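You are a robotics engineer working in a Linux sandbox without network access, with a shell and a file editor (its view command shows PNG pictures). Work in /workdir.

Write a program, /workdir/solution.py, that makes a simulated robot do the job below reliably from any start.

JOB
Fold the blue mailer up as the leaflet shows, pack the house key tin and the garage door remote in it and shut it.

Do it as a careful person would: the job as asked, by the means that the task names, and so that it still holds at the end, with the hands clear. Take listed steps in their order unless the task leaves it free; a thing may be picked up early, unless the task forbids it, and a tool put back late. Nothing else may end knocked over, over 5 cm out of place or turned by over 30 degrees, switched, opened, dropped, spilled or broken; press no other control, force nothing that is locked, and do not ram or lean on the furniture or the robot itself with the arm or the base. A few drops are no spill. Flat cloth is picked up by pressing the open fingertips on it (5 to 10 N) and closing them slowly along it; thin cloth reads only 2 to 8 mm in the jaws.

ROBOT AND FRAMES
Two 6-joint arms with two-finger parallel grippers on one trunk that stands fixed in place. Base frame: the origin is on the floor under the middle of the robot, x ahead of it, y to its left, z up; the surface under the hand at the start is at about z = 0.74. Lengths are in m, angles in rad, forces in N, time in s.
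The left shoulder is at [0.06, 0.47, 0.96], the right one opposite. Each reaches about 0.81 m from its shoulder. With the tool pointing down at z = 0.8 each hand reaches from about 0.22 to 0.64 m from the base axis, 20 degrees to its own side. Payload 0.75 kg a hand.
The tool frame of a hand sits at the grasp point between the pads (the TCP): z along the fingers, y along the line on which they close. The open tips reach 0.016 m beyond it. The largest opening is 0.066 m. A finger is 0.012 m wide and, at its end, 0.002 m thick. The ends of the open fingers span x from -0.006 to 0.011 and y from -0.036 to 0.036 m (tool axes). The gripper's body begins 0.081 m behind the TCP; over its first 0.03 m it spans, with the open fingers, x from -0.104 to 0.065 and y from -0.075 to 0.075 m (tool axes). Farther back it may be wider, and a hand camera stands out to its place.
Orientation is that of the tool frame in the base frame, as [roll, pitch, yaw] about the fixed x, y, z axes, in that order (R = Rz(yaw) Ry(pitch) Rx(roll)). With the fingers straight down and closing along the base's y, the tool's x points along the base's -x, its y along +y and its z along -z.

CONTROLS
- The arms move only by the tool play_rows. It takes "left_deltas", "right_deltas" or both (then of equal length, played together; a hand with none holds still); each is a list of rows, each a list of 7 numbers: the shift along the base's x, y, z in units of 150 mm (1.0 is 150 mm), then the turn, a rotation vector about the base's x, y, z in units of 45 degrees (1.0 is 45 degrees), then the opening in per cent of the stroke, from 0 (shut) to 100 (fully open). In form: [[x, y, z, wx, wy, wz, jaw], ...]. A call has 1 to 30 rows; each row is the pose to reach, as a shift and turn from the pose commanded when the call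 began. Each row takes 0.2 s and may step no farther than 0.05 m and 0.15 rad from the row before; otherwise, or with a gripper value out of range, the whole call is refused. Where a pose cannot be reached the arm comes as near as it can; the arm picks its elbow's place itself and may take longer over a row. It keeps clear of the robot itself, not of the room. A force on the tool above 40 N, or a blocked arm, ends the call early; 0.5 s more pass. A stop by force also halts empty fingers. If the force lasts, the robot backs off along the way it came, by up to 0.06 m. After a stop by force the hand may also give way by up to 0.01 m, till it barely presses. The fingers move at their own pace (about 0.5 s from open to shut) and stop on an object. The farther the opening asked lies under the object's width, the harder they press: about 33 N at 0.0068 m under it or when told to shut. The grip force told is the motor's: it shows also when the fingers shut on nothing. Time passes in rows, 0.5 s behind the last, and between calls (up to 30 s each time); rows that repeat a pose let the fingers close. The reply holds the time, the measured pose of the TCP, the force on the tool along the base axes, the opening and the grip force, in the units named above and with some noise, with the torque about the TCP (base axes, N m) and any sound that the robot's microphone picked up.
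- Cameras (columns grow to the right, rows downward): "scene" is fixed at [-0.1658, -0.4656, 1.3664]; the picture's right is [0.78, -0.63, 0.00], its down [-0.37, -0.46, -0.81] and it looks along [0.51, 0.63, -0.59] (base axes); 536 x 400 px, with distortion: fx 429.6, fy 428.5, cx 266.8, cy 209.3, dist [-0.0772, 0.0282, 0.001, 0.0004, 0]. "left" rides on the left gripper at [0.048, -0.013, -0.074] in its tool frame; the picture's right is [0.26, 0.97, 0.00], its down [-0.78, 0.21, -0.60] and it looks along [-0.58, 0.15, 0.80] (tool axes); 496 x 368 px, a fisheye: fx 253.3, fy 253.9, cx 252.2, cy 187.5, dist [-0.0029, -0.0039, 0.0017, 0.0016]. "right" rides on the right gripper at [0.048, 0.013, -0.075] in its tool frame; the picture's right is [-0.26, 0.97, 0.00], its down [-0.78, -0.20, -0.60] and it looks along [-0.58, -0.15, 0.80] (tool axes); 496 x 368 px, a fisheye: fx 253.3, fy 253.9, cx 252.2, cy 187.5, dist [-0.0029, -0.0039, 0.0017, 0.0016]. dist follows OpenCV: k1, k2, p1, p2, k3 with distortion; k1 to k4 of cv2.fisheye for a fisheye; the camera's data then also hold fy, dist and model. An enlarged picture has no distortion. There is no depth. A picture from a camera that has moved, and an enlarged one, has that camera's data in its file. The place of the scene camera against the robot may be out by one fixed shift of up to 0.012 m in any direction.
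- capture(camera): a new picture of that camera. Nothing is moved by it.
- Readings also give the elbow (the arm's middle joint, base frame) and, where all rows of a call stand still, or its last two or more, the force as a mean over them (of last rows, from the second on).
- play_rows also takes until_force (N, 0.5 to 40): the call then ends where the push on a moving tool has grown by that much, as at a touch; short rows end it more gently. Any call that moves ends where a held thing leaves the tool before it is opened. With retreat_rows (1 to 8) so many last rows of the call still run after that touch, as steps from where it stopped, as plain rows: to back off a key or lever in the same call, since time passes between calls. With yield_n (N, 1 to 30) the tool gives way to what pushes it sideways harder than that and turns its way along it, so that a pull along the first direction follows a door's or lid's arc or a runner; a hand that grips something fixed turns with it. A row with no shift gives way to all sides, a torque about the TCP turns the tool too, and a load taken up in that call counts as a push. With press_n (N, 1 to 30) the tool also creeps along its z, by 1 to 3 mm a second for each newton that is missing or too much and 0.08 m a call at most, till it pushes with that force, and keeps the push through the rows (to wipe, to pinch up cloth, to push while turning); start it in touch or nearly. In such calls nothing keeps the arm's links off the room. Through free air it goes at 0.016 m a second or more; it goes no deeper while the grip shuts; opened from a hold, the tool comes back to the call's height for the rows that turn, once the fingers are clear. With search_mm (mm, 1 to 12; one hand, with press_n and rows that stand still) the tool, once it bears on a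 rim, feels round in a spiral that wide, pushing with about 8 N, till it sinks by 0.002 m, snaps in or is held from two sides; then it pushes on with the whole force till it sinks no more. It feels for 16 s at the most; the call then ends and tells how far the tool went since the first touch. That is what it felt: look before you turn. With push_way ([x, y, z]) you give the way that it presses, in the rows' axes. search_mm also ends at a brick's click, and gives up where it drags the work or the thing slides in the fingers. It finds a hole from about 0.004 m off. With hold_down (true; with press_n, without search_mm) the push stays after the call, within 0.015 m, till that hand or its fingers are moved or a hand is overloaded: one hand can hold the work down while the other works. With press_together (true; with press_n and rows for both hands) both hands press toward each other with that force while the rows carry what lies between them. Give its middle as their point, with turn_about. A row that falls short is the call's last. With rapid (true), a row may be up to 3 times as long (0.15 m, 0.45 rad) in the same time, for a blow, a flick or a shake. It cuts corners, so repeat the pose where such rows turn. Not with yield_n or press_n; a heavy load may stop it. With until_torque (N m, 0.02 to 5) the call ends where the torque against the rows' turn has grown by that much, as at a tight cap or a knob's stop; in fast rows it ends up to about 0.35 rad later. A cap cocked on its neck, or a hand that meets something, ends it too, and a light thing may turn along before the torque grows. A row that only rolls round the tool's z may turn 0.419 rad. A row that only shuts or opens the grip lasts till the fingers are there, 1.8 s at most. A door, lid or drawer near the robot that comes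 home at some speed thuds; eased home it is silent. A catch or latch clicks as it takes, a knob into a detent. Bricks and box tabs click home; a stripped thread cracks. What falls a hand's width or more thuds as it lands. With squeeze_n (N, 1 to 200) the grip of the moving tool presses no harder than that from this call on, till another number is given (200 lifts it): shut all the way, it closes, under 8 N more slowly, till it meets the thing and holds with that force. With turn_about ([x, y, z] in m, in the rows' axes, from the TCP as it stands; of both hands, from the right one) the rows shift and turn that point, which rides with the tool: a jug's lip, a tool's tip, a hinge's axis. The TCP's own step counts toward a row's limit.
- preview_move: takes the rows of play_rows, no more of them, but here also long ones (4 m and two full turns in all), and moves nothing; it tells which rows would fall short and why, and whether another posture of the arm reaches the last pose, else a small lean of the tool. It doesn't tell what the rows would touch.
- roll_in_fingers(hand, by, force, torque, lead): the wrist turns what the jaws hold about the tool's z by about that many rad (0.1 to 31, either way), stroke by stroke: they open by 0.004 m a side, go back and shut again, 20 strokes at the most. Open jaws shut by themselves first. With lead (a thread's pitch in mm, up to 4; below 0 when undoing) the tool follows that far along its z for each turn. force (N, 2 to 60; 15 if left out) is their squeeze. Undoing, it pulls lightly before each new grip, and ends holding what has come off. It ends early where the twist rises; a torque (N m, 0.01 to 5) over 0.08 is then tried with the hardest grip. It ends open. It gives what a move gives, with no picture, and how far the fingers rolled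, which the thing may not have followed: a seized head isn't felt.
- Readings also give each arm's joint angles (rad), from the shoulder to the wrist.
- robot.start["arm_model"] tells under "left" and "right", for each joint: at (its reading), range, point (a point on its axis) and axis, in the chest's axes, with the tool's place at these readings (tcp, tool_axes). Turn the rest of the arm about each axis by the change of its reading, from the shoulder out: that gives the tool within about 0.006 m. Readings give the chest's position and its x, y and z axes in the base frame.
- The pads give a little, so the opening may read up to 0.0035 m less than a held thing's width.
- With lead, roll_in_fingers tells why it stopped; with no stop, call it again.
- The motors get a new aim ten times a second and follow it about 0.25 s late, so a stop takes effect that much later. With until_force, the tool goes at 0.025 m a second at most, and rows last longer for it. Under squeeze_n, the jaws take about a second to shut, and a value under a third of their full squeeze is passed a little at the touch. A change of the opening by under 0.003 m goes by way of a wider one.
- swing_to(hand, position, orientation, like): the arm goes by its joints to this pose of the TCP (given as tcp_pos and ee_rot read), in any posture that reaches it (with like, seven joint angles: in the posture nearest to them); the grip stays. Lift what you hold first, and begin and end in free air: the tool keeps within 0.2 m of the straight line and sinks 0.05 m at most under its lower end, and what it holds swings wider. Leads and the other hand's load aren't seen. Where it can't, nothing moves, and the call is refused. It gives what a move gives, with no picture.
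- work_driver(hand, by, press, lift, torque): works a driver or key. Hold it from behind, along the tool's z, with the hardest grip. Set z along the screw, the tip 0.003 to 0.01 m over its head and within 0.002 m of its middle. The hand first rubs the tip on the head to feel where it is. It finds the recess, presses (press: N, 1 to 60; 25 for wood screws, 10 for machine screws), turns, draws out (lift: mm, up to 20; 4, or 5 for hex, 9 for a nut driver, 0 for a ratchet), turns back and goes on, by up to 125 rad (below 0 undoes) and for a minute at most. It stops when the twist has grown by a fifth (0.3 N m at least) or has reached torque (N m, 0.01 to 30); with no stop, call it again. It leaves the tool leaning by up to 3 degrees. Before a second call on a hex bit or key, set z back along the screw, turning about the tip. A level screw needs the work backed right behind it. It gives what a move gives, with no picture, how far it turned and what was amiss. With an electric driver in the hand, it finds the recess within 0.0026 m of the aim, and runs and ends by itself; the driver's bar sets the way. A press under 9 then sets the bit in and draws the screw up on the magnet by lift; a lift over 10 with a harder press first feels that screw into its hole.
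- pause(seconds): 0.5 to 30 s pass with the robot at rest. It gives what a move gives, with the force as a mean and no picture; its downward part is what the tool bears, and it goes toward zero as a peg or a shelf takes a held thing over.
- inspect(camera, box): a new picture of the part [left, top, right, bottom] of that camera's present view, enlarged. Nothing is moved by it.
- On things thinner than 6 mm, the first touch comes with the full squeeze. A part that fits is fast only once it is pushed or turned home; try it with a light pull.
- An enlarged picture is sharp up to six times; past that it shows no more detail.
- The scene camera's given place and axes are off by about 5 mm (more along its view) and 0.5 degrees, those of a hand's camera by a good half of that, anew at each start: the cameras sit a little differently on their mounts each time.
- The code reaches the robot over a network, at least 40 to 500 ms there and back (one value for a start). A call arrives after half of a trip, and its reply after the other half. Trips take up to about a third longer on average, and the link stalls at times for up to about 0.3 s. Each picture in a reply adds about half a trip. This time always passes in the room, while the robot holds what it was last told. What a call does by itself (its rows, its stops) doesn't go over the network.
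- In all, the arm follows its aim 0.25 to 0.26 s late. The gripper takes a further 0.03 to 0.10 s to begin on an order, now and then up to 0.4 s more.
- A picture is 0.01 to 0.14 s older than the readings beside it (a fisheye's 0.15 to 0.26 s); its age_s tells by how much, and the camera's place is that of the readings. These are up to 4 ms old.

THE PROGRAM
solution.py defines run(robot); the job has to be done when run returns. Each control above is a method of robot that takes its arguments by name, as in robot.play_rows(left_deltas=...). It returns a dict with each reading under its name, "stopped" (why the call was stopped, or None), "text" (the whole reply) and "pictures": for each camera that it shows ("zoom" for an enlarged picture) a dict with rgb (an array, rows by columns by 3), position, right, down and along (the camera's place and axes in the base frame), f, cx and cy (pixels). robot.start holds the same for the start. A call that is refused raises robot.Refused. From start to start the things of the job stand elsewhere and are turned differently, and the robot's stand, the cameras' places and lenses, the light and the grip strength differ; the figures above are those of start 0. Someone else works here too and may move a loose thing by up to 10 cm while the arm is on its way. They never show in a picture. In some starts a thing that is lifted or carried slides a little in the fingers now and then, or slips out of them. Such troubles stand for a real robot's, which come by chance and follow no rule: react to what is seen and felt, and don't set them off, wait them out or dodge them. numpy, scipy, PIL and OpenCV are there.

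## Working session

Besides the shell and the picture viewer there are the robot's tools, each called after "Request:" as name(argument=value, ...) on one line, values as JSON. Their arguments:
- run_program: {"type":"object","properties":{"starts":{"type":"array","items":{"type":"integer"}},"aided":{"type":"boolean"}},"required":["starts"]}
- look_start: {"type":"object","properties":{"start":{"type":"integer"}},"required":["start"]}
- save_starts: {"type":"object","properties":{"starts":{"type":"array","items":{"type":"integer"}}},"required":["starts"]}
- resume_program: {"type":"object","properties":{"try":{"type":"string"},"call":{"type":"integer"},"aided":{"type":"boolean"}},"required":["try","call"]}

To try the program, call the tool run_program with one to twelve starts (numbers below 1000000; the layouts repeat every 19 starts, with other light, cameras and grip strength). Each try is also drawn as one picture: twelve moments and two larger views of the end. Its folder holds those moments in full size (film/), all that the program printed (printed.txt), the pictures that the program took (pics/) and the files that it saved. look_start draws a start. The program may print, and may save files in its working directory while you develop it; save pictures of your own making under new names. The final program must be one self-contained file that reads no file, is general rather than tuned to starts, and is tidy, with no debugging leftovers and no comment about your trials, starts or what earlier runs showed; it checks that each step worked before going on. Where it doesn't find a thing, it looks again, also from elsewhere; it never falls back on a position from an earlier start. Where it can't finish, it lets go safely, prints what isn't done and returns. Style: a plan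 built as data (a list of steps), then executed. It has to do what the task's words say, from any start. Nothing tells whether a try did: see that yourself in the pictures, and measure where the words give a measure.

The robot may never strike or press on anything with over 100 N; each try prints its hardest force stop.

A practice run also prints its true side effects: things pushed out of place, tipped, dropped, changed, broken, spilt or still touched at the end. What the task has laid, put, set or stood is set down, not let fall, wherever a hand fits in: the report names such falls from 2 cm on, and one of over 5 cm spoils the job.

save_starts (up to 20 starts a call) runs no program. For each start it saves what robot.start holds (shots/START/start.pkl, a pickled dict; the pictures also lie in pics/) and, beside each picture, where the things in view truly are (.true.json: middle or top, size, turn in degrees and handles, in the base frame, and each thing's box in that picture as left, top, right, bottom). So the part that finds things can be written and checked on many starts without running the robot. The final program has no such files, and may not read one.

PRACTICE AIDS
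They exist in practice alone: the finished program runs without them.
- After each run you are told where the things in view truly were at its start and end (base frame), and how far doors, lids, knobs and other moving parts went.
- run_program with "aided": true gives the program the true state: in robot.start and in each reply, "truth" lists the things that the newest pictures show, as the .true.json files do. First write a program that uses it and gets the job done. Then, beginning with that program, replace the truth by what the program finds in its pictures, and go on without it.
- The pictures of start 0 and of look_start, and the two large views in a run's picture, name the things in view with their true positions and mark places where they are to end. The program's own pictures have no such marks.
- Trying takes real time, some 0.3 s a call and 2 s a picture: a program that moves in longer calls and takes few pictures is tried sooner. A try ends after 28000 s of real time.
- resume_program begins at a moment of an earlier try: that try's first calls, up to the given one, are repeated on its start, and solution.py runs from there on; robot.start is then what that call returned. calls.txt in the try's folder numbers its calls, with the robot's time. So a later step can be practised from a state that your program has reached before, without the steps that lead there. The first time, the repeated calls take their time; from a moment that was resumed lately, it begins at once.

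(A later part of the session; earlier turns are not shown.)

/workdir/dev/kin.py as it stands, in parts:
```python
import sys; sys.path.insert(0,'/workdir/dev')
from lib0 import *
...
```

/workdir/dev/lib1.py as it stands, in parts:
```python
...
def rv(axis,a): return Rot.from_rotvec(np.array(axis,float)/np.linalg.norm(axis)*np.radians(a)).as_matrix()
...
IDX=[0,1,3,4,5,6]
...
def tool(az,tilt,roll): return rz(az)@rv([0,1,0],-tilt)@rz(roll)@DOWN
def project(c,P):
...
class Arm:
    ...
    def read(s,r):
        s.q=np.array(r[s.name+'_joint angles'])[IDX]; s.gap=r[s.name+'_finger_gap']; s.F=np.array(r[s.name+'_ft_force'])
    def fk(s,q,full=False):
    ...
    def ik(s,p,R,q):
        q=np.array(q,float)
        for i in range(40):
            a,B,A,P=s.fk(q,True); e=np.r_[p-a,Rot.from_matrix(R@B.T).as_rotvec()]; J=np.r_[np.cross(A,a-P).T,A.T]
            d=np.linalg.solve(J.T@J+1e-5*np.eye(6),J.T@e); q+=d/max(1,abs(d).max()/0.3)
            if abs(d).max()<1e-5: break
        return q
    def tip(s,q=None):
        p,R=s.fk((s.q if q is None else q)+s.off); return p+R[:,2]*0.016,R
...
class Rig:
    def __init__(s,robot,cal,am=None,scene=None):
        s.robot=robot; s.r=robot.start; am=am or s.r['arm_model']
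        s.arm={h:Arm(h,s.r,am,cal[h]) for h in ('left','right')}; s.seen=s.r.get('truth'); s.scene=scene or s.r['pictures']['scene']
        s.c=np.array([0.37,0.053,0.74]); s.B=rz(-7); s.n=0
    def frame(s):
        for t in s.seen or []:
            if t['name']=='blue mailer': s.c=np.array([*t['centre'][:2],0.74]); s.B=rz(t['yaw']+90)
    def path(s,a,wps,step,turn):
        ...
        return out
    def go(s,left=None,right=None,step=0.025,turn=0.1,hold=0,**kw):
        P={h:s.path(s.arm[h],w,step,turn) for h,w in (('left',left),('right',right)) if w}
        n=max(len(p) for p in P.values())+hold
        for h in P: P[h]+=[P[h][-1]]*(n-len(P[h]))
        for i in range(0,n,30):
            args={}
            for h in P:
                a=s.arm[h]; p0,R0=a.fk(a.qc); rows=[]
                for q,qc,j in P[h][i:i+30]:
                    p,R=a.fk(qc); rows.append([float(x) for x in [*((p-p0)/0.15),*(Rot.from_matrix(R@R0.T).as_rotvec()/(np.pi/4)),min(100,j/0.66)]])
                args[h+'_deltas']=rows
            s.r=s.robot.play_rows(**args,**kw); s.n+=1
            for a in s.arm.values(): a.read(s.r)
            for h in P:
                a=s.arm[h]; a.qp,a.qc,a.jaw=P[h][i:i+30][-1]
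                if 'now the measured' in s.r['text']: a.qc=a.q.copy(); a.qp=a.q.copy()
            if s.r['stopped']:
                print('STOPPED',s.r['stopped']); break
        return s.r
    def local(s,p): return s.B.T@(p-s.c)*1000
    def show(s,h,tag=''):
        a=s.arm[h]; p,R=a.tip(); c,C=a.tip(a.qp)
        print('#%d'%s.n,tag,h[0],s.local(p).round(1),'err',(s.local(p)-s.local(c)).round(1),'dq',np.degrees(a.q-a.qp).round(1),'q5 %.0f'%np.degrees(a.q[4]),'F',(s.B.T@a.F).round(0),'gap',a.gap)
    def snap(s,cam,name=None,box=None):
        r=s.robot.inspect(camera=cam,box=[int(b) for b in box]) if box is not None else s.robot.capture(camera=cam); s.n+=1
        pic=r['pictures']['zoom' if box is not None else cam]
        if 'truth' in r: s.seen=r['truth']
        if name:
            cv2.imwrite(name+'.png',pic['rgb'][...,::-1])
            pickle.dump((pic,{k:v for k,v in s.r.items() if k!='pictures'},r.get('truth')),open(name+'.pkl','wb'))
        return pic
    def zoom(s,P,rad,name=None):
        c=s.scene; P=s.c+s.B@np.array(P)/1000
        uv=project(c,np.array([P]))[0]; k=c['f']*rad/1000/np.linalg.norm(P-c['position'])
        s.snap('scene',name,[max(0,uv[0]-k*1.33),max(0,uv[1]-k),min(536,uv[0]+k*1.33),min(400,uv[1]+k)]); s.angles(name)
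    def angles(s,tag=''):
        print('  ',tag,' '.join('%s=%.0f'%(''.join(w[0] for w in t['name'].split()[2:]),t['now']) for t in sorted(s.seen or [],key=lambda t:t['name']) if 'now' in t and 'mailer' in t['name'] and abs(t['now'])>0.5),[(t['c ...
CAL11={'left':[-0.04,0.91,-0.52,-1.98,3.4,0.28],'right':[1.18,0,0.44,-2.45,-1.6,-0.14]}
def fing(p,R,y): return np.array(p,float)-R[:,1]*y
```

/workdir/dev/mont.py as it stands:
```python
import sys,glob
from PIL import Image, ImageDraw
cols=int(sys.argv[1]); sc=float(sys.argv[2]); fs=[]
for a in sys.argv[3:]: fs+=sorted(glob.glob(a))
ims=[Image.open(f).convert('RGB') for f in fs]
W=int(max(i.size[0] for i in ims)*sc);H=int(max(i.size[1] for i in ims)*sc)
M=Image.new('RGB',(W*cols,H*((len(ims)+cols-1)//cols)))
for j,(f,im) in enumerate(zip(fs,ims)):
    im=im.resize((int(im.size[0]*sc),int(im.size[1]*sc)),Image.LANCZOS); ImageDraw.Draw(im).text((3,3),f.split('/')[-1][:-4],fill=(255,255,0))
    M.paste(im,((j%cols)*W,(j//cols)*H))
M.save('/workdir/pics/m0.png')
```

View /workdir/pics/m0.png

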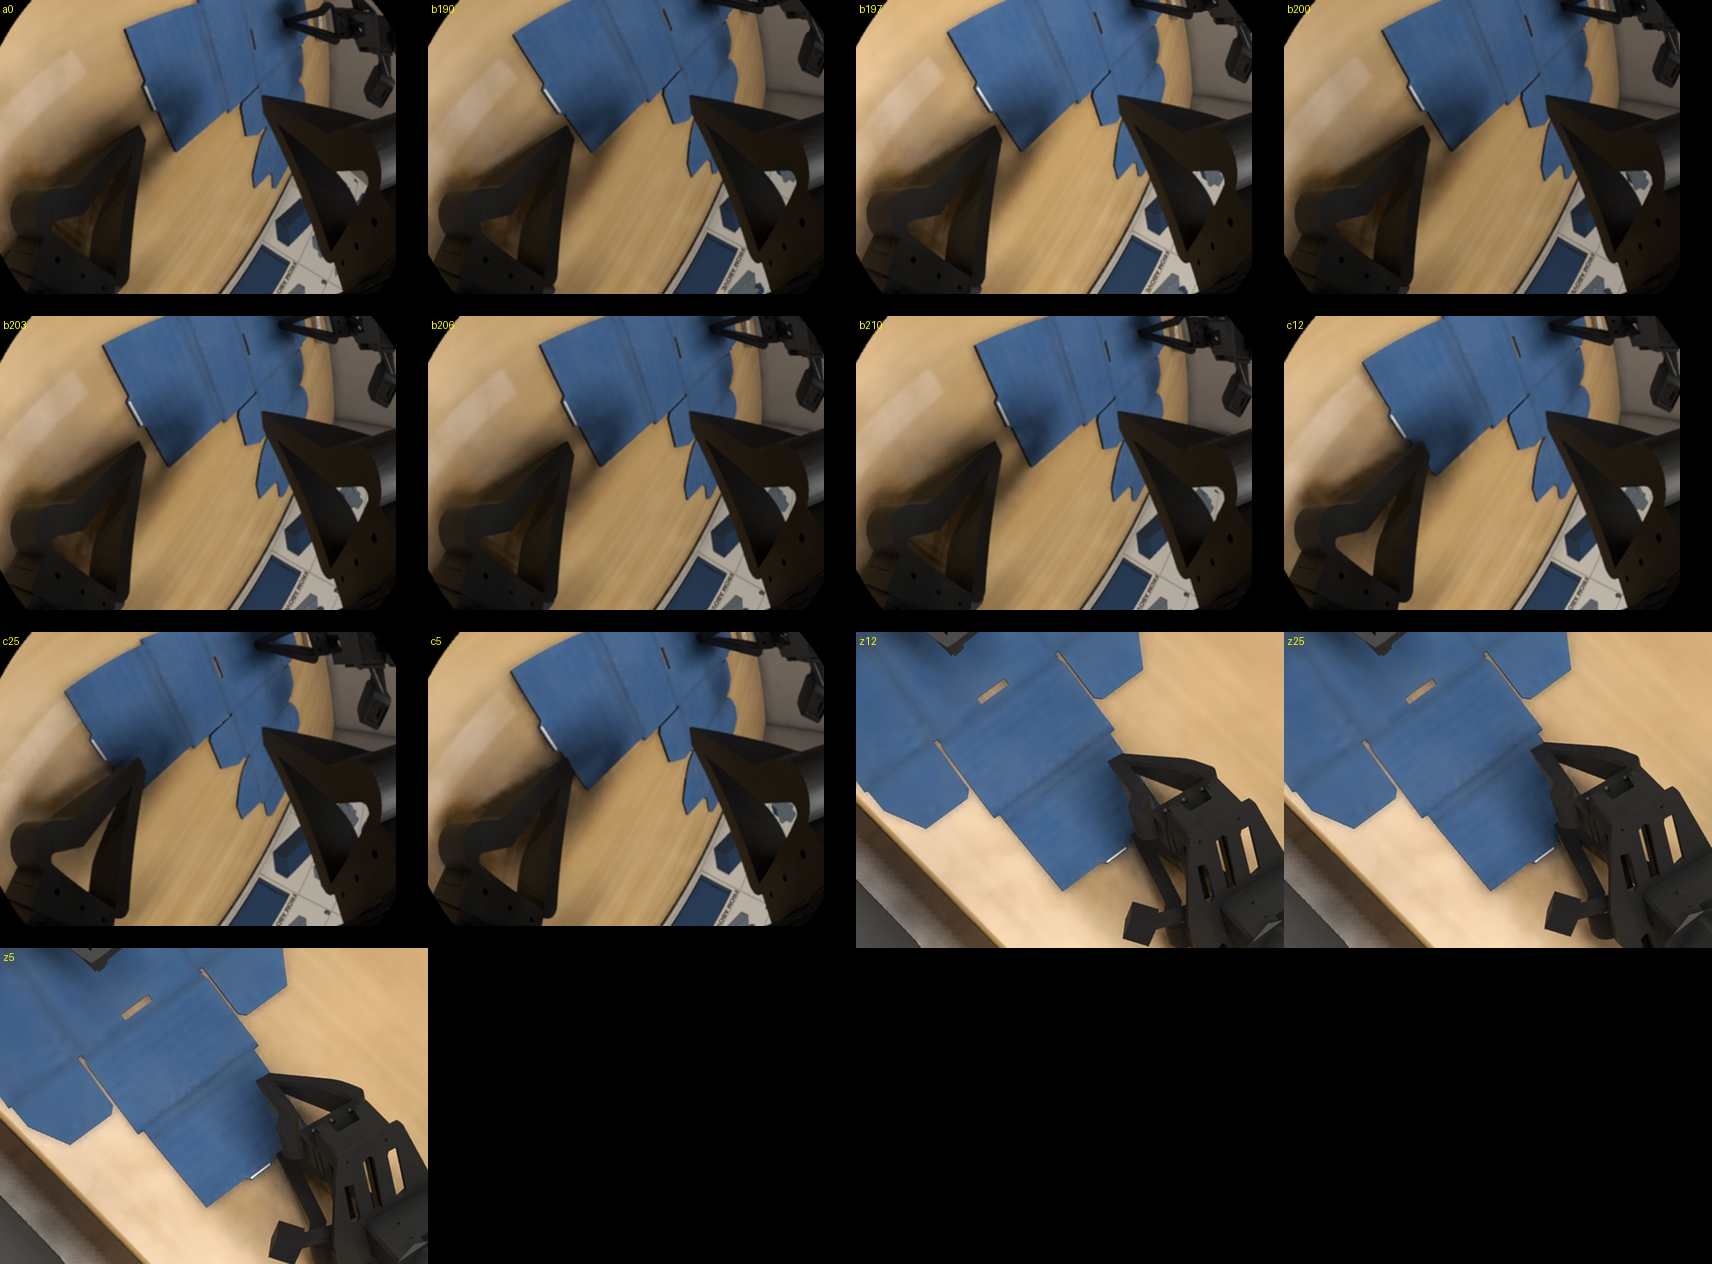

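```bash
cd /workdir; python3 - <<'EOF'
s=open('dev/lib1.py').read()
s=s.replace("def go(s,left=None,right=None,step=0.025,turn=0.1,hold=0,**kw):","def go(s,left=None,right=None,step=0.025,turn=0.1,hold=0,free=False,**kw):")
s=s.replace("""print('STOPPED',s.r['stopped']); break
""","""print('STOPPED',s.r['stopped'][:90]); break
        if free:
            for h in P:
                a=s.arm[h]; a.qc=a.qc+a.q-a.qp; a.qp=a.q.copy()
""")
s=s.replace("    def local(s,p)","""    def at(s,h): return s.local(s.arm[h].tip()[0])
    def aim(s,h): return s.local(s.arm[h].tip(s.arm[h].qp)[0])
    def touch(s,h,d,n=14,f=5,verbose=False):
        a=s.arm[h]; d=np.array(d,float); u=d/np.linalg.norm(d); F0=a.F.copy()
        for i in range(n):
            s.go(**{h:[(s.aim(h)+d,)]})
            if verbose: s.show(h,'t')
            if -(s.B.T@(a.F-F0))@u>f: break
        return s.at(h)
    def local(s,p)""")
open('dev/lib1.py','w').write(s)
EOF
cat > dev/e4.py <<'EOF'
def run(robot):
    g=Rig(robot,CAL11); g.frame()
    RL=tool(-60,8,60)
    RR=tool(90,50,-90)   # fingers point to +v, close in the vertical plane
    y=33*np.sign(-RR[2,1]); off=fing((0,0,0),RR,y)
    g.go(left=[((0,20,60),RL,0)],right=[((22,-200,150),),(fing((18,-215,40),RR,y),RR,66)],free=True)
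    g.go(left=[((0,20,12),)],right=[(fing((18,-212,10),RR,y),)],free=True); g.show('left'); g.show('right')
    g.go(left=[((0,20,7),)],right=[(fing((18,-210,5),RR,y),)],free=True); g.show('left'); g.show('right')
    g.touch('left',(0,0,-1.5),f=10,verbose=True)
    z=(g.touch('right',(0,0,-1),f=4,verbose=True)-off)[2]; print('z',z)
    for v in (-208,-206,-204,-202,-200,-198,-196):
        g.go(right=[(fing((18,v,z+0.7),RR,y),)],step=0.003); g.show('right',v)
        if v%4==0: g.snap('right','b%d'%-v); g.angles()
        if (g.B.T@g.arm['right'].F)[1]<-14: break
    for dv,zz in ((0.5,3),(1,7),(2,12),(6,22),(20,35)):
        g.go(right=[(fing((18,v+dv,z+zz),RR,y),)],step=0.003); g.show('right',v); g.snap('right','c%02d'%zz); g.angles()
    g.zoom((0,-150,0),100,'z%d'%zz)
    g.show('left')
EOF
cat dev/lib1.py dev/e4.py > solution.py
```

```text
(no output)
```

Request:
run_program(starts=[11], aided=true)

```text
start 11: the program ran to its end; ended at 36 s after 39 calls; force stops 0; side effects: keybox is still touched; keybox right inner is still touched; picture: runs/008_start11/film.png
truly, at the start (base frame, m): blue mailer middle [0.37, 0.053, 0.741], turned -97.0 degrees; house key tin middle [0.443, 0.358, 0.748], turned 157.0 degrees; blue mailer inside top [0.373, 0.052, 0.743], turned -97.0 degrees; garage door remote middle [0.381, -0.262, 0.748], turned -5.0 degrees; blue mailer right wall top middle [0.353, -0.091, 0.741], turned to -0.0 degrees (shut 90.0, open 0.0); blue mailer right outer wall middle [0.356, -0.059, 0.741], turned to -0.0 degrees (shut 90.0, open 0.0); blue mailer right inner wall middle [0.349, -0.122, 0.741], turned to -0.0 degrees (shut 90.0, open 0.0); blue mailer right front ear middle [0.284, -0.038, 0.741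], turned to -0.0 degrees (shut 90.0, open 0.0); blue mailer right back ear middle [0.431, -0.055, 0.741], turned to 0.0 degrees (shut 90.0, open 0.0); blue mailer front wall middle [0.295, 0.062, 0.741], turned to 0.0 degrees (shut 90.0, open 0.0); blue mailer back wall middle [0.445, 0.044, 0.741], turned to -0.0 degrees (shut 90.0, open 0.0); blue mailer right lid wing middle [0.507, -0.057, 0.741], turned to 0.0 degrees (shut 90.0, open 0.0); blue mailer lid middle [0.518, 0.035, 0.741], turned to -0.0 degrees (shut 90.0, open 0.0); blue mailer left front ear middle [0.308, 0.161, 0.741], turned to -0.0 degrees (shut 90.0, open 0.0); blue mailer left outer wall middle [0.383, 0.164, 0.741], turned to -0.0 degrees (shut 90.0, open 0.0); blue mailer left wall top middle [0.387, 0.197, 0.741], turned to -0.0 degrees (shut 90.0, open 0.0)
truly, at the end (base frame, m): blue mailer middle [0.375, 0.057, 0.741], turned -95.0 degrees; house key tin middle [0.443, 0.358, 0.748], turned 157.0 degrees; blue mailer inside top [0.379, 0.057, 0.743], turned -95.0 degrees; garage door remote middle [0.381, -0.262, 0.748], turned -5.0 degrees; blue mailer right inner wall middle [0.36, -0.112, 0.76], turned to 30.9 degrees (shut 90.0, open 0.0); blue mailer back wall middle [0.451, 0.051, 0.742], turned to 0.1 degrees (shut 90.0, open 0.0); blue mailer right wall top middle [0.363, -0.087, 0.742], turned to 7.6 degrees (shut 90.0, open 0.0); blue mailer front wall middle [0.3, 0.064, 0.742], turned to 0.3 degrees (shut 90.0, open 0.0); blue mailer left outer wall middle [0.385, 0.169, 0.742], turned to 0.2 degrees (shut 90.0, open 0.0); blue mailer right outer wall middle [0.365, -0.055, 0.741], turned to -0.1 degrees (shut 90.0, open 0.0); blue mailer left back ear middle [0.458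, 0.15, 0.742], turned to 0.1 degrees (shut 90.0, open 0.0); blue mailer left front ear middle [0.31, 0.163, 0.742], turned to 0.1 degrees (shut 90.0, open 0.0); blue mailer right back ear middle [0.44, -0.049, 0.742], turned to 0.0 degrees (shut 90.0, open 0.0); blue mailer left wall top middle [0.388, 0.201, 0.742], turned to -0.1 degrees (shut 90.0, open 0.0); blue mailer right front ear middle [0.293, -0.036, 0.742], turned to 0.0 degrees (shut 90.0, open 0.0); blue mailer lid middle [0.524, 0.044, 0.742], turned to -0.1 degrees (shut 90.0, open 0.0)
truly, parts that move: blue mailer right wall top turns from 90 (shut) to 0 (open) degrees: -0 at the start, -0 to 8.9 on the way, 7.6 at the end; blue mailer right outer wall turns from 90 (shut) to 0 (open) degrees: -0 at the start, -0.1 to 0.8 on the way, -0.1 at the end; blue mailer right inner wall turns from 90 (shut) to 0 (open) degrees: -0 at the start, -0 to 30.9 on the way, 30.9 at the end; blue mailer right front ear turns from 90 (shut) to 0 (open) degrees: -0 at the start, -0 to -0 on the way, 0 at the end; blue mailer right back ear turns from 90 (shut) to 0 (open) degrees: 0 at the start, 0 to 0 on the way, 0 at the end; blue mailer front wall turns from 90 (shut) to 0 (open) degrees: 0 at the start, 0 to 0.3 on the way, 0.3 at the end; blue mailer back wall turns from 90 (shut) to 0 (open) degrees: -0 at the start, -0 to 0.1 on the way, 0.1 at the end; blue mailer right lid wing turns from 90 (shut) to 0 (open) degrees: 0 at the start, 0 to 0 on the way, 0 at the end
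.7] err [0.9 0.7 1.8] dq [-0.  -0.2 -0.1 -0.  -0.   0. ] q5 41 F [-1. -0.  1.] gap 0.0658
#16 t r [  22.2 -188.9   27.6] err [ 1.7 -0.   1.7] dq [-0.1 -0.2 -0.   0.1 -0.1 -0. ] q5 41 F [-1. -0.  2.] gap 0.0658
#17 t r [  21.8 -188.9   27. ] err [1.3 0.  2.2] dq [-0.1 -0.3  0.  -0.1  0.   0. ] q5 41 F [-0.  0.  1.] gap 0.0658
#18 t r [  21.8 -188.7   26.7] err [1.3 0.2 2.8] dq [-0.1 -0.4  0.1  0.   0.1  0.1] q5 41 F [-2. -1.  4.] gap 0.0657
#19 t r [  22.1 -189.    26.7] err [ 1.5 -0.1  3.8] dq [-0.2 -0.5  0.1 -0.2  0.2  0.2] q5 42 F [-1. -4.  6.] gap 0.0658
#20 t r [  21.8 -188.9   26.2] err [ 1.3 -0.   4.4] dq [-0.2 -0.6  0.1 -0.2  0.3  0.5] q5 42 F [-3. -6. 10.] gap 0.0657
z 0.931887658871716
#21 -208 r [  14.4 -189.4   26.3] err [-3.6 -2.6 -0.6] dq [ 0.1 -0.5  0.6 -0.8 -0.5  0.6] q5 41 F [ 3.  1. -4.] gap 0.0662
     [([0.371, 0.051, 0.741], -97.0, 0)]
#23 -206 r [  15.3 -187.5   26.9] err [-2.7 -2.7  0. ] dq [ 0.1 -0.6  0.7 -0.1 -0.6  0.2] q5 40 F [-3. -5. -1.] gap 0.0662
#24 -204 r [  18.1 -186.4   27.5] err [ 0.1 -3.6  0.6] dq [-0.1 -0.7  0.5 -0.6 -0.8  0.9] q5 40 F [-3. -9.  2.] gap 0.0662
     [([0.372, 0.051, 0.741], -96.0, 0)]
#26 -202 r [  20.  -186.5   26.8] err [ 2.  -5.7 -0.1] dq [-0.4 -0.7  0.7 -0.  -1.   0.4] q5 40 F [ -3. -11.   3.] gap 0.0662
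#27 -200 r [  20.5 -186.4   26.2] err [ 2.5 -7.6 -0.7] dq [-0.7 -0.7  1.   0.3 -0.8  0. ] q5 40 F [ -3. -15.  12.] gap 0.0662
     [([0.372, 0.052, 0.741], -96.0, 0)]
#29 -200 r [  20.4 -185.9   26.2] err [ 2.4 -7.7 -3. ] dq [-0.7 -0.3  0.6 -0.6 -0.8  0.2] q5 39 F [ -1. -10.  -1.] gap 0.0662
     [([0.372, 0.052, 0.741], -96.0, 0)]
#31 -200 r [  19.7 -186.3   28.8] err [ 1.7 -8.5 -4.4] dq [-0.8 -0.1  0.5 -1.3 -0.9  0.4] q5 39 F [ 3. -7. -3.] gap 0.0662
    riw=1 row=1 rwt=1 [([0.372, 0.052, 0.741], -96.0, 0)]
#33 -200 r [  19.6 -185.4   32.5] err [ 1.6 -8.6 -5.7] dq [-0.8  0.1  0.5 -1.1 -0.7  0.1] q5 39 F [ 3. -8. -4.] gap 0.0662
    riw=3 rwt=3 [([0.372, 0.052, 0.741], -96.0, 0)]
#35 -200 r [  21.  -182.8   42.1] err [  3.  -10.   -6.1] dq [-0.8 -0.1  0.6 -1.3 -1.4  0.4] q5 38 F [ -1. -14.  -1.] gap 0.0662
    riw=8 rwt=7 [([0.373, 0.052, 0.741], -96.0, 0)]
#37 -200 r [  24.4 -167.9   62.4] err [ 6.4 -9.1  1.2] dq [-1.1 -1.   0.6 -1.6 -1.   0.7] q5 36 F [ -2. -16.   7.] gap 0.0662
    riw=30 rwt=8 [([0.375, 0.057, 0.741], -95.0, 0)]
   z35 riw=30 rwt=8 [([0.375, 0.057, 0.741], -95.0, 0)]
#39  l [ 5.6 16.6  1.1] err [ 5.6 -2.3  8.4] dq [-0.2 -0.7 -0.6 -0.3  0.3 -0.3] q5 40 F [-3.  8. 12.] gap 0.0001
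```

```bash
cd /workdir; R=$(ls -d runs/* | tail -1); head -c -1400 $R/printed.txt | sed 's/  */ /g' ; python3 dev/mont.py 5 0.6 "$R/[abcz]*.png"
```

```text
#2 l [ 1.2 23.3 12.5] err [0. 0. 0.] dq [0. 0. 0. 0. 0. 0.] q5 42 F [-3. 3. 1.] gap 0.0001
#2 r [ 16.9 -188.7 36.2] err [0. 0. 0.] dq [0. 0. 0. 0. 0. 0.] q5 41 F [-2. -2. 3.] gap 0.0658
#3 l [ 0. 18.9 6.2] err [0. 0. 0.] dq [0. 0. 0. 0. 0. 0.] q5 41 F [-3. 3. 1.] gap 0.0001
#3 r [ 20.5 -188.9 29.8] err [0. 0. 0.] dq [0. 0. 0. 0. 0. 0.] q5 41 F [-2. -2. 2.] gap 0.0658
#4 t l [-0.3 17.9 4.8] err [-0.4 -1. 0.1] dq [ 0.1 -0. 0. -0. -0.1 0.1] q5 41 F [-3. 2. 1.] gap 0.0001
#5 t l [ 0. 17.6 3.9] err [-0. -1.2 0.7] dq [ 0.1 -0.1 0. -0. -0.2 0.1] q5 41 F [-1. 2. 1.] gap 0.0001
#6 t l [ 0.7 15.7 3.6] err [ 0.6 -3.2 1.9] dq [ 0.2 -0.1 -0.1 -0. -0.4 0.2] q5 40 F [-1. 1. 1.] gap 0.0001
#7 t l [ 0.7 15.7 2.2] err [ 0.6 -3.2 2. ] dq [ 0.2 -0.2 -0.1 -0. -0.4 0.2] q5 40 F [0. 2. 1.] gap 0.0001
#8 t l [-0. 15. 1.2] err [-0.1 -3.9 2.5] dq [ 0.3 -0.2 -0.1 -0.1 -0.3 -0.1] q5 40 F [-3. 3. 3.] gap 0.0001
#9 t l [ 0.2 14.8 0.8] err [ 0.2 -4.1 3.5] dq [ 0.3 -0.3 -0.2 -0.1 -0.1 -0.1] q5 40 F [-5. 6. 7.] gap 0.0001
#10 t l [ 0.8 14.2 1.3] err [ 0.8 -4.7 5.6] dq [ 0.3 -0.5 -0.3 -0.1 0. -0.2] q5 40 F [-4. 4. 8.] gap 0.0001
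#11 t l [ 0.6 14. 1.3] err [ 0.6 -4.9 7.1] dq [ 0.3 -0.7 -0.3 0. 0.2 -0.2] q5 40 F [-6. 6. 11.] gap 0.0001
#12 t l [ 0.3 14.3 0.3] err [ 0.2 -4.6 7.6] dq [ 0.3 -0.7 -0.3 0. 0.4 -0.1] q5 40 F [-5. 5. 13.] gap 0.0001
#13 t r [ 21.2 -188.2 29.3] err [0.6 0.7 0.4] dq [-0. 0. -0.1 0.1 0.1 0.1] q5 41 F [-0. -0. 1.] gap 0.0658
#14 t r [ 21.5 -188.1 29.4] err [1. 0.8 1.6] dq [-0. -0.1 -0.1 0.1 0. -0.1] q5 41 F [0. 0. 2.] gap 0.0658
#15 t r [ 21.5 -188.2 28.7] err [0.9 0.7 1.8] dq [-0. -0.2 -0.1 -0. -0. 0. ] q5 41 F [-1. -0. 1.] gap 0.0658
#16 t r [ 22.2 -188.9 27.6] err [ 1.7 -0. 1.7] dq [-0.1 -0.2 -0. 0.1 -0.1 -0. ] q5 41 F [-1. -0. 2.] gap 0.0658
#17 t r [ 21.8 -188.9 27. ] err [1.3 0. 2.2] dq [-0.1 -0.3 0. -0.1 0. 0. ] q5 41 F [-0. 0. 1.] gap 0.0658
#18 t r [ 21.8 -188.7 26.7] err [1.3 0.2 2.8] dq [-0.1 -0.4 0.1 0. 0.1 0.1] q5 41 F [-2. -1. 4.] gap 0.0657
#19 t r [ 22.1 -189. 26.7] err [ 1.5 -0.1 3.8] dq [-0.2 -0.5 0.1 -0.2 0.2 0.2] q5 42 F [-1. -4. 6.] gap 0.0658
#20 t r [ 21.8 -188.9 26.2] err [ 1.3 -0. 4.4] dq [-0.2 -0.6 0.1 -0.2 0.3 0.5] q5 42 F [-3. -6. 10.] gap 0.0657
z 0.931887658871716
#21 -208 r [ 14.4 -189.4 26.3] err [-3.6 -2.6 -0.6] dq [ 0.1 -0.5 0.6 -0.8 -0.5 0.6] q5 41 F [ 3. 1. -4.] gap 0.0662
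 [([0.371, 0.051, 0.741], -97.0, 0)]
#23 -206 r [ 15.3 -187.5 26.9] err [-2.7 -2.7 0. ] dq [ 0.1 -0.6 0.7 -0.1 -0.6 0.2] q5 40 F [-3. -5. -1.] gap 0.0662
#24 -204 r [ 18.1 -186.4 27.5] err [ 0.1 -3.6 0.6] dq [-0.1 -0.7 0.5 -0.6 -0.8 0.9] q5 40 F [-3. -9. 2
```

View /workdir/pics/m0.png

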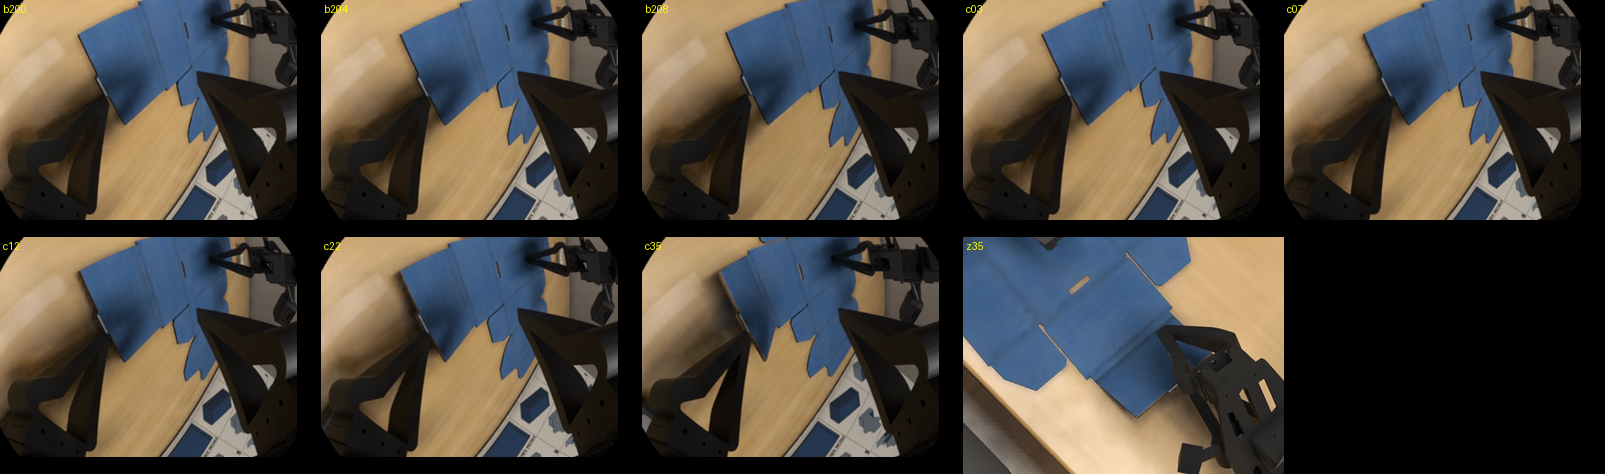

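```bash
cd /workdir
cat > /tmp/a.py <<'EOF'
import sys; sys.path.insert(0,'/workdir/dev')
from lib1 import *
out=[]
for z in (0.74,0.833):
  row=[]
  for i in (0,7,11,13,6):
    s=pickle.load(open(f'shots/{i}/start.pkl','rb')); c=s['pictures']['scene']
    X=np.arange(0.8,-0.1,-0.002); Y=np.arange(0.3,-0.3,-0.002)
    P=np.stack(np.broadcast_arrays(X[:,None],Y[None],z),-1); uv=project(c,P).astype('f4')
    im=cv2.remap(c['rgb'][...,::-1],uv[...,0],uv[...,1],cv2.INTER_LINEAR)
    for x in (0.1,0.15,0.2,0.25,0.6,0.65,0.7): cv2.line(im,(0,int((0.8-x)/0.002)),(300,int((0.8-x)/0.002)),(0,255,255)); cv2.putText(im,str(x),(0,int((0.8-x)/0.002)),0,0.4,(0,255,0))
    row.append(im)
  out.append(np.hstack(row))
cv2.imwrite('pics/m0.png',np.vstack(out))
EOF
python3 /tmp/a.py
```

```text
(no output)
```

View /workdir/pics/m0.png

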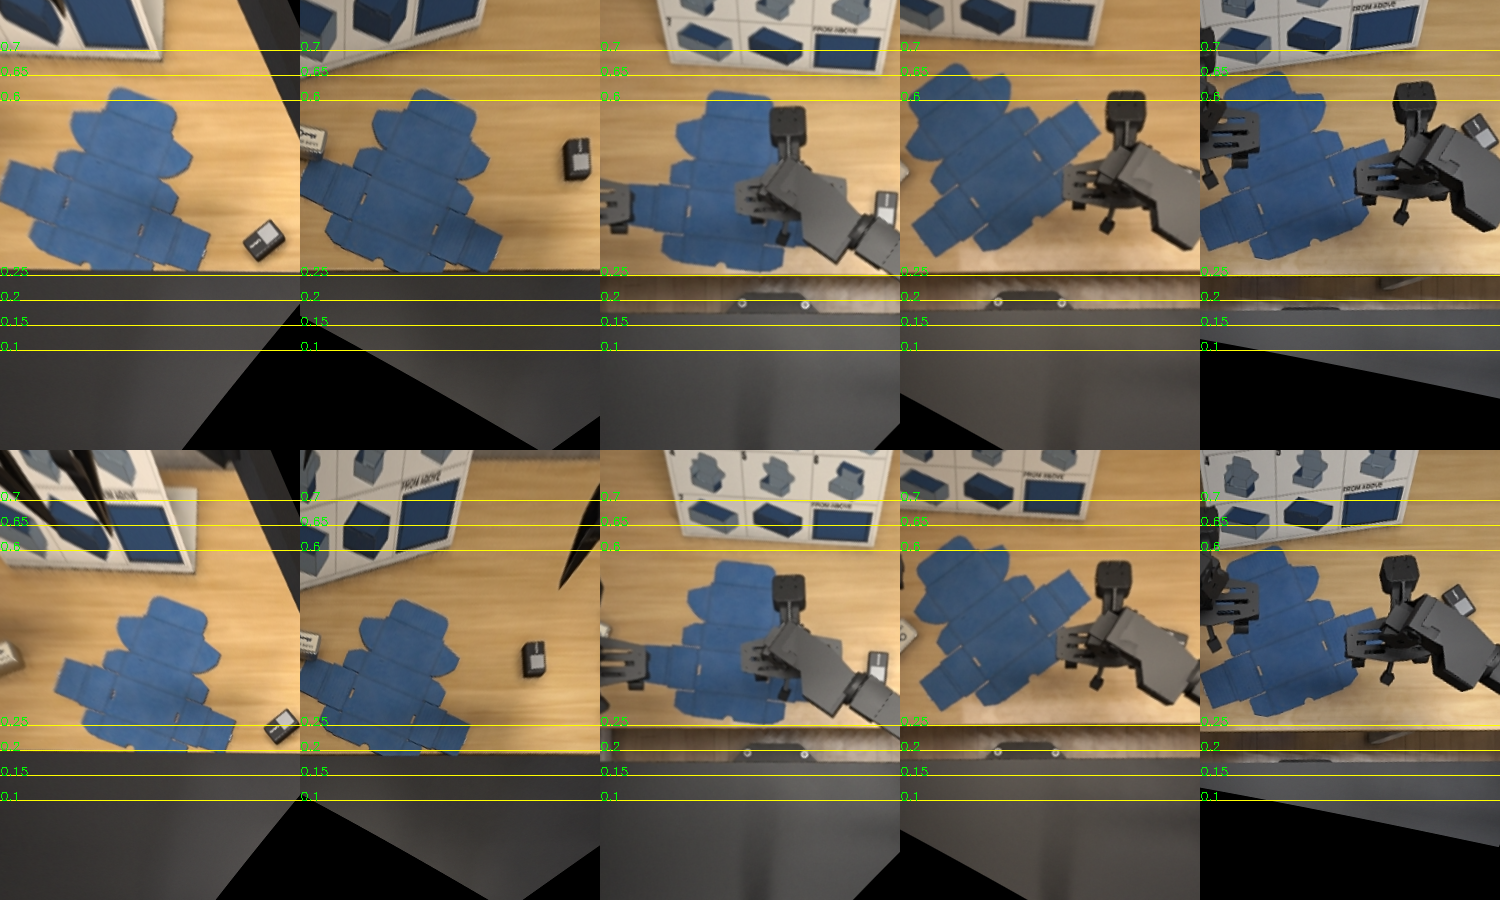

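```bash
cd /workdir
python3 - <<'EOF'
s=open('dev/lib1.py').read()
s=s.replace("s.q=np.array(r[s.name+'_joint angles'])[IDX];","s.q=s.ik(np.array(r[s.name+'_tcp_pos']),Rot.from_euler('xyz',r[s.name+'_ee_rot']).as_matrix(),np.array(r[s.name+'_joint angles'])[IDX]);")
s+='''
def arc(hinge,rad,a,sg=1):
    "point (along,z) at fold angle a; sg=+1: panel lies flat toward -along"
    return hinge-sg*rad*np.cos(np.radians(a)),1.5+rad*np.sin(np.radians(a))
'''
open('dev/lib1.py','w').write(s)
EOF
cat > dev/e5.py <<'EOF'
def run(robot):
    g=Rig(robot,CAL11); g.frame()
    RL=tool(-90,22,90)
    RR=rv([1,0,0],15)@tool(0,12,90)
    y=33*np.sign(-RR[0,1]); off=fing((0,0,0),RR,y); V=-45
    F=lambda u,z:(fing((u,V,z),RR,y),)
    g.go(left=[((0,60,100),),((20,50,50),RL,0)],right=[((-60,-100,150),),(F(-112,40)[0],RR,66)],free=True)
    g.go(left=[((20,50,8),)],right=[F(-112,8)],free=True); g.show('left'); g.show('right')
    g.touch('left',(0,0,-2),f=10); g.show('left')
    z=(g.touch('right',(0,0,-1.5),f=4)-off)[2]; print('z',z)
    g.go(right=[F(-112,z+1.5)],free=True); g.show('right')
    g.touch('right',(2,0,0),f=7,verbose=True); u=(g.aim('right')-off)[0]; rad=-46.5-u; print('rad',rad)
    g.go(right=[F(*(np.array(arc(-46.5,rad,a))+[0,z])) for a in (3,6,10,15,20,25,30,35,40)],step=0.004); g.show('right'); g.zoom((-50,0,20),120,'a0')
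    g.go(right=[F(-70,35)],step=0.005); g.show('right'); g.zoom((-50,0,20),120,'a1')
    for k,(u,z) in enumerate([(-49,35),(-30,35),(-12,28),(-5,12)]):
        g.go(right=[F(u,z)],step=0.005); g.show('right'); g.zoom((-50,0,20),120,'b%d'%k)
        g.go(right=[F(-60,35),F(-85,30)],step=0.01); g.zoom((-50,0,20),120,'c%d'%k)
    robot.pause(seconds=10); g.zoom((-50,0,20),120,'d')
    g.show('left')
EOF
cat dev/lib1.py dev/e5.py > solution.py
```

```text
(no output)
```

Request:
run_program(starts=[11], aided=true)

```text
start 11: the program ran to its end; ended at 72 s after 53 calls; force stops 0; side effects: keybox is still touched; picture: runs/009_start11/film.png
truly, at the start (base frame, m): blue mailer middle [0.37, 0.053, 0.741], turned -97.0 degrees; house key tin middle [0.443, 0.358, 0.748], turned 157.0 degrees; blue mailer inside top [0.373, 0.052, 0.743], turned -97.0 degrees; garage door remote middle [0.381, -0.262, 0.748], turned -5.0 degrees; blue mailer right wall top middle [0.353, -0.091, 0.741], turned to -0.0 degrees (shut 90.0, open 0.0); blue mailer right outer wall middle [0.356, -0.059, 0.741], turned to -0.0 degrees (shut 90.0, open 0.0); blue mailer right inner wall middle [0.349, -0.122, 0.741], turned to -0.0 degrees (shut 90.0, open 0.0); blue mailer right front ear middle [0.284, -0.038, 0.741], turned to -0.0 degrees (shut 90.0, open 0.0); blue mailer right back ear middle [0.431, -0.055, 0.741], turned to 0.0 degrees (shut 90.0, open 0.0); blue mailer front wall middle [0.295, 0.062, 0.741], turned to 0.0 degrees (shut 90.0, open 0.0); blue mailer back wall middle [0.445, 0.044, 0.741], turned to -0.0 degrees (shut 90.0, open 0.0); blue mailer right lid wing middle [0.507, -0.057, 0.741], turned to 0.0 degrees (shut 90.0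, open 0.0); blue mailer lid middle [0.518, 0.035, 0.741], turned to -0.0 degrees (shut 90.0, open 0.0); blue mailer left front ear middle [0.308, 0.161, 0.741], turned to -0.0 degrees (shut 90.0, open 0.0); blue mailer left outer wall middle [0.383, 0.164, 0.741], turned to -0.0 degrees (shut 90.0, open 0.0); blue mailer left wall top middle [0.387, 0.197, 0.741], turned to -0.0 degrees (shut 90.0, open 0.0)
truly, at the end (base frame, m): blue mailer middle [0.373, 0.048, 0.741], turned -97.0 degrees; house key tin middle [0.443, 0.358, 0.748], turned 157.0 degrees; blue mailer inside top [0.377, 0.048, 0.743], turned -97.0 degrees; garage door remote middle [0.381, -0.262, 0.748], turned -5.0 degrees; blue mailer left outer wall middle [0.386, 0.16, 0.742], turned to 0.0 degrees (shut 90.0, open 0.0); blue mailer left back ear middle [0.458, 0.139, 0.742], turned to 0.0 degrees (shut 90.0, open 0.0); blue mailer front wall middle [0.298, 0.057, 0.742], turned to 0.0 degrees (shut 90.0, open 0.0); blue mailer back wall middle [0.448, 0.039, 0.741], turned to 0.0 degrees (shut 90.0, open 0.0); blue mailer right front ear middle [0.288, -0.042, 0.742], turned to -0.0 degrees (shut 90.0, open 0.0); blue mailer left wall top middle [0.39, 0.192, 0.742], turned to -0.0 degrees (shut 90.0, open 0.0); blue mailer right outer wall middle [0.36, -0.064, 0.742], turned to 0.0 degrees (shut 90.0, open 0.0); blue mailer left front ear middle [0.311, 0.156, 0.742], turned to 0.0 degrees (shut 90.0, open 0.0); blue mailer right wall top middle [0.356, -0.096, 0.742], turned to -0.0 degrees (shut 90.0, open 0.0); blue mailer left inner wall middle [0.394, 0.223, 0.742], turned to -0.0 degrees (shut 90.0, open 0.0); blue mailer left lid wing middle [0.532, 0.123, 0.741], turned to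 0.0 degrees (shut 90.0, open 0.0); blue mailer lid middle [0.521, 0.031, 0.742], turned to -0.0 degrees (shut 90.0, open 0.0)
truly, parts that move: blue mailer right wall top turns from 90 (shut) to 0 (open) degrees: -0 at the start, -0 to -0 on the way, -0 at the end; blue mailer right outer wall turns from 90 (shut) to 0 (open) degrees: -0 at the start, -0 to -0 on the way, 0 at the end; blue mailer right inner wall turns from 90 (shut) to 0 (open) degrees: -0 at the start, -0 to -0 on the way, -0 at the end; blue mailer right front ear turns from 90 (shut) to 0 (open) degrees: -0 at the start, -0 to -0 on the way, -0 at the end; blue mailer right back ear turns from 90 (shut) to 0 (open) degrees: 0 at the start, 0 to 0 on the way, 0 at the end; blue mailer front wall turns from 90 (shut) to 0 (open) degrees: 0 at the start, 0 to 0 on the way, 0 at the end; blue mailer back wall turns from 90 (shut) to 0 (open) degrees: -0 at the start, -0 to -0 on the way, 0 at the end; blue mailer right lid wing turns from 90 (shut) to 0 (open) degrees: 0 at the start, 0 to 0 on the way, 0 at the end
-0.1  0.1  0.2 -0.2] q5 37 F [-1. -4. -0.] gap 0.0658
#22 t r [-71.2 -47.8  12.6] err [2.4 1.3 4. ] dq [-0.3 -0.3 -0.2  0.4  0.2 -0.6] q5 37 F [-1. -5.  1.] gap 0.0658
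#23 t r [-69.9 -48.4  11.8] err [1.7 0.6 3.2] dq [-0.2 -0.3 -0.   0.3  0.1 -0.5] q5 37 F [-2. -3.  1.] gap 0.0658
#24 t r [-69.4 -48.1  11.7] err [0.1 1.  3.1] dq [-0.1 -0.4  0.1  0.3 -0.1 -0.4] q5 37 F [-2. -2.  3.] gap 0.0658
#25 t r [-68.8 -48.2  11.3] err [-1.3  0.9  2.7] dq [ 0.  -0.4  0.3  0.4 -0.3 -0.3] q5 37 F [-3. -5.  3.] gap 0.0658
#26 t r [-66.7 -47.4  11.9] err [-1.2  1.7  3.3] dq [ 0.  -0.4  0.   0.6 -0.1 -0.5] q5 37 F [-3. -4.  3.] gap 0.0658
#27 t r [-63.5 -47.2  11.7] err [0.  1.9 3.1] dq [-0.1 -0.2 -0.4  0.6  0.4 -0.5] q5 37 F [-4. -5.  3.] gap 0.0658
#28 t r [-61.4 -47.6  11.7] err [0.1 1.5 3.1] dq [-0.1 -0.2 -0.3  0.6  0.4 -0.5] q5 37 F [-3. -5.  2.] gap 0.0658
#29 t r [-59.7 -48.   11.8] err [-0.2  1.1  3.2] dq [-0.  -0.3 -0.2  0.5  0.3 -0.4] q5 37 F [-3. -4.  3.] gap 0.0658
#30 t r [-58.  -47.4  11.8] err [-0.5  1.7  3.2] dq [ 0.1 -0.2 -0.3  0.3  0.4 -0.3] q5 38 F [-3. -5.  3.] gap 0.0658
#31 t r [-55.8 -47.5  11.9] err [-0.3  1.6  3.3] dq [-0.  -0.2 -0.3  0.5  0.4 -0.5] q5 38 F [-6. -5.  3.] gap 0.0658
rad 41.28512903041904
#32  r [-44.  -46.6  36.2] err [ 1.8  0.2 -1.3] dq [-0.3  0.4 -0.6  0.6  0.5 -0.9] q5 42 F [-1.  0. -3.] gap 0.0658
   a0  [([0.372, 0.049, 0.741], -97.0, 0)]
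#34  r [-35.6 -46.5  41.2] err [ 2.1  0.3 -0.4] dq [-0.3  0.3 -0.7  0.5  0.5 -0.6] q5 43 F [ 0.  0. -2.] gap 0.0658
   a1  [([0.372, 0.049, 0.741], -97.0, 0)]
#36  r [-15.  -46.1  42.9] err [1.7 0.6 1.3] dq [-0.3  0.1 -0.6  0.8  0.5 -1. ] q5 44 F [-2. -5.  0.] gap 0.0658
   b0  [([0.372, 0.049, 0.741], -97.0, 0)]
   c0  [([0.372, 0.049, 0.741], -97.0, 0)]
#40  r [  4.1 -45.3  42.3] err [1.8 1.4 0.7] dq [-0.3  0.4 -1.   0.8  0.7 -0.8] q5 45 F [-2. -5.  1.] gap 0.0658
   b1  [([0.372, 0.049, 0.741], -97.0, 0)]
   c1  [([0.372, 0.049, 0.741], -97.0, 0)]
#44  r [ 21.3 -45.5  34.8] err [1.1 1.3 0.1] dq [-0.2  0.2 -0.4  0.5  0.  -0.4] q5 44 F [-3. -4.  1.] gap 0.0658
   b2  [([0.373, 0.049, 0.741], -97.0, 0)]
   c2  [([0.373, 0.048, 0.741], -97.0, 0)]
#48  r [ 27.7 -46.2  19. ] err [0.5 0.6 0.4] dq [-0.2  0.1 -0.4  0.8  0.4 -0.7] q5 44 F [-3. -6. -0.] gap 0.0658
   b3  [([0.373, 0.048, 0.741], -97.0, 0)]
   c3  [([0.373, 0.048, 0.741], -97.0, 0)]
   d  [([0.373, 0.048, 0.741], -97.0, 0)]
#52  l [23.  41.7 -0. ] err [ 4.3 -5.2  8. ] dq [ 0.3 -0.7 -0.4  0.2 -0.4 -0.1] q5 33 F [-3.  2. 12.] gap 0.0001
```

```bash
cd /workdir; R=$(ls -d runs/* | tail -1); head -c -1400 $R/printed.txt | sed 's/  */ /g' ; python3 dev/mont.py 4 0.6 "$R/[abcd]*.png"
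```

```text
#2 l [18.7 46.9 9.9] err [0. 0. 0.] dq [0. 0. 0. 0. 0. 0.] q5 35 F [-3. 3. 1.] gap 0.0001
#2 r [-79.7 -45.1 15.3] err [0. 0. 0.] dq [0. 0. 0. 0. 0. 0.] q5 37 F [-1. -3. 2.] gap 0.0658
#11 l [21.1 43.7 -0.1] err [ 2.3 -3.2 8. ] dq [ 0.2 -0.9 -0.1 -0.3 -0.1 0.2] q5 33 F [-5. 4. 11.] gap 0.0001
z 2.900980806825779
#18 r [-81.5 -49.1 8.6] err [0. 0. 0.] dq [0. 0. 0. 0. 0. 0.] q5 36 F [ 1. 6. -1.] gap 0.0658
#19 t r [-79.7 -50. 8.9] err [-0.2 -1. 0.3] dq [-0. -0.1 0.1 0.2 0.2 -0.3] q5 37 F [-1. -1. -1.] gap 0.0658
#20 t r [-75.2 -49.2 10.2] err [ 2.3 -0.1 1.6] dq [-0.3 -0.2 0.1 0.1 -0.1 -0.3] q5 36 F [-0. -2. -2.] gap 0.0658
#21 t r [-73.6 -48.5 11.6] err [1.9 0.6 3. ] dq [-0.2 -0.3 -0.1 0.1 0.2 -0.2] q5 37 F [-1. -4. -0.] gap 0.0658
#22 t r [-71.2 -47.8 12.6] err [2.4 1.3 4. ] dq [-0.3 -0.3 -0.2 0.4 0.2 -0.6] q5 37 F [-1. -5. 1.] gap 0.0658
#23 t r [-69.9 -48.4 11.8] err [1.7 0.6 3.2] dq [-0.2 -0.3 -0. 0.3 0.1 -0.5] q5 37 F [-2. -3. 1.] gap 0.0658
#24 t r [-69.4 -48.1 11.7] err [0.1 1. 3.1] dq [-0.1 -0.4 0.1 0.3 -0.1 -0.4] q5 37 F [-2. -2. 3.] gap 0.0658
#25 t r [-68.8 -48.2 11.3] err [-1.3 0.9 2.7] dq [ 0. -0.4 0.3 0.4 -0.3 -0.3] q5 37 F [-3. -5. 3.] gap 0.0658
#26 t r [-66.7 -47.4 11.9] err [-1.2 1.7 3.3] dq [ 0. -0.4 0. 0.6 -0.1 -0.5] q5 37 F [-3. -4. 3.] gap 0.0658
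#27 t r [-63.5 -47.2 11.7] err [0. 1.9 3.1] dq [-0.1 -0.2 -0.4 0.6 0.4 -0.5] q5 37 F [-4. -5. 3.] gap 0.0658
#28 t r [-61.4 -47.6 11.7] err [0.1 1.5 3.1] dq [-0.1 -0.2 -0.3 0.6 0.4 -0.5] q5 37 F [-3. -5. 2.] gap 0.0658
#29 t r [-59.7 -48. 11.8] err [-0.2 1.1 3.2] dq [-0. -0.3 -0.2 0.5 0.3 -0.4] q5 37 F [-3. -4. 3.] gap 0.0658
#30 t r [-58. -47.4 11.8] err [-0.5 1.7 3.2] dq [ 0.1 -0.2 -0.3 0.3 0.4 -0.3] q5 38 F [-3. -5. 3.] gap 0.0658
#31 t r 
```

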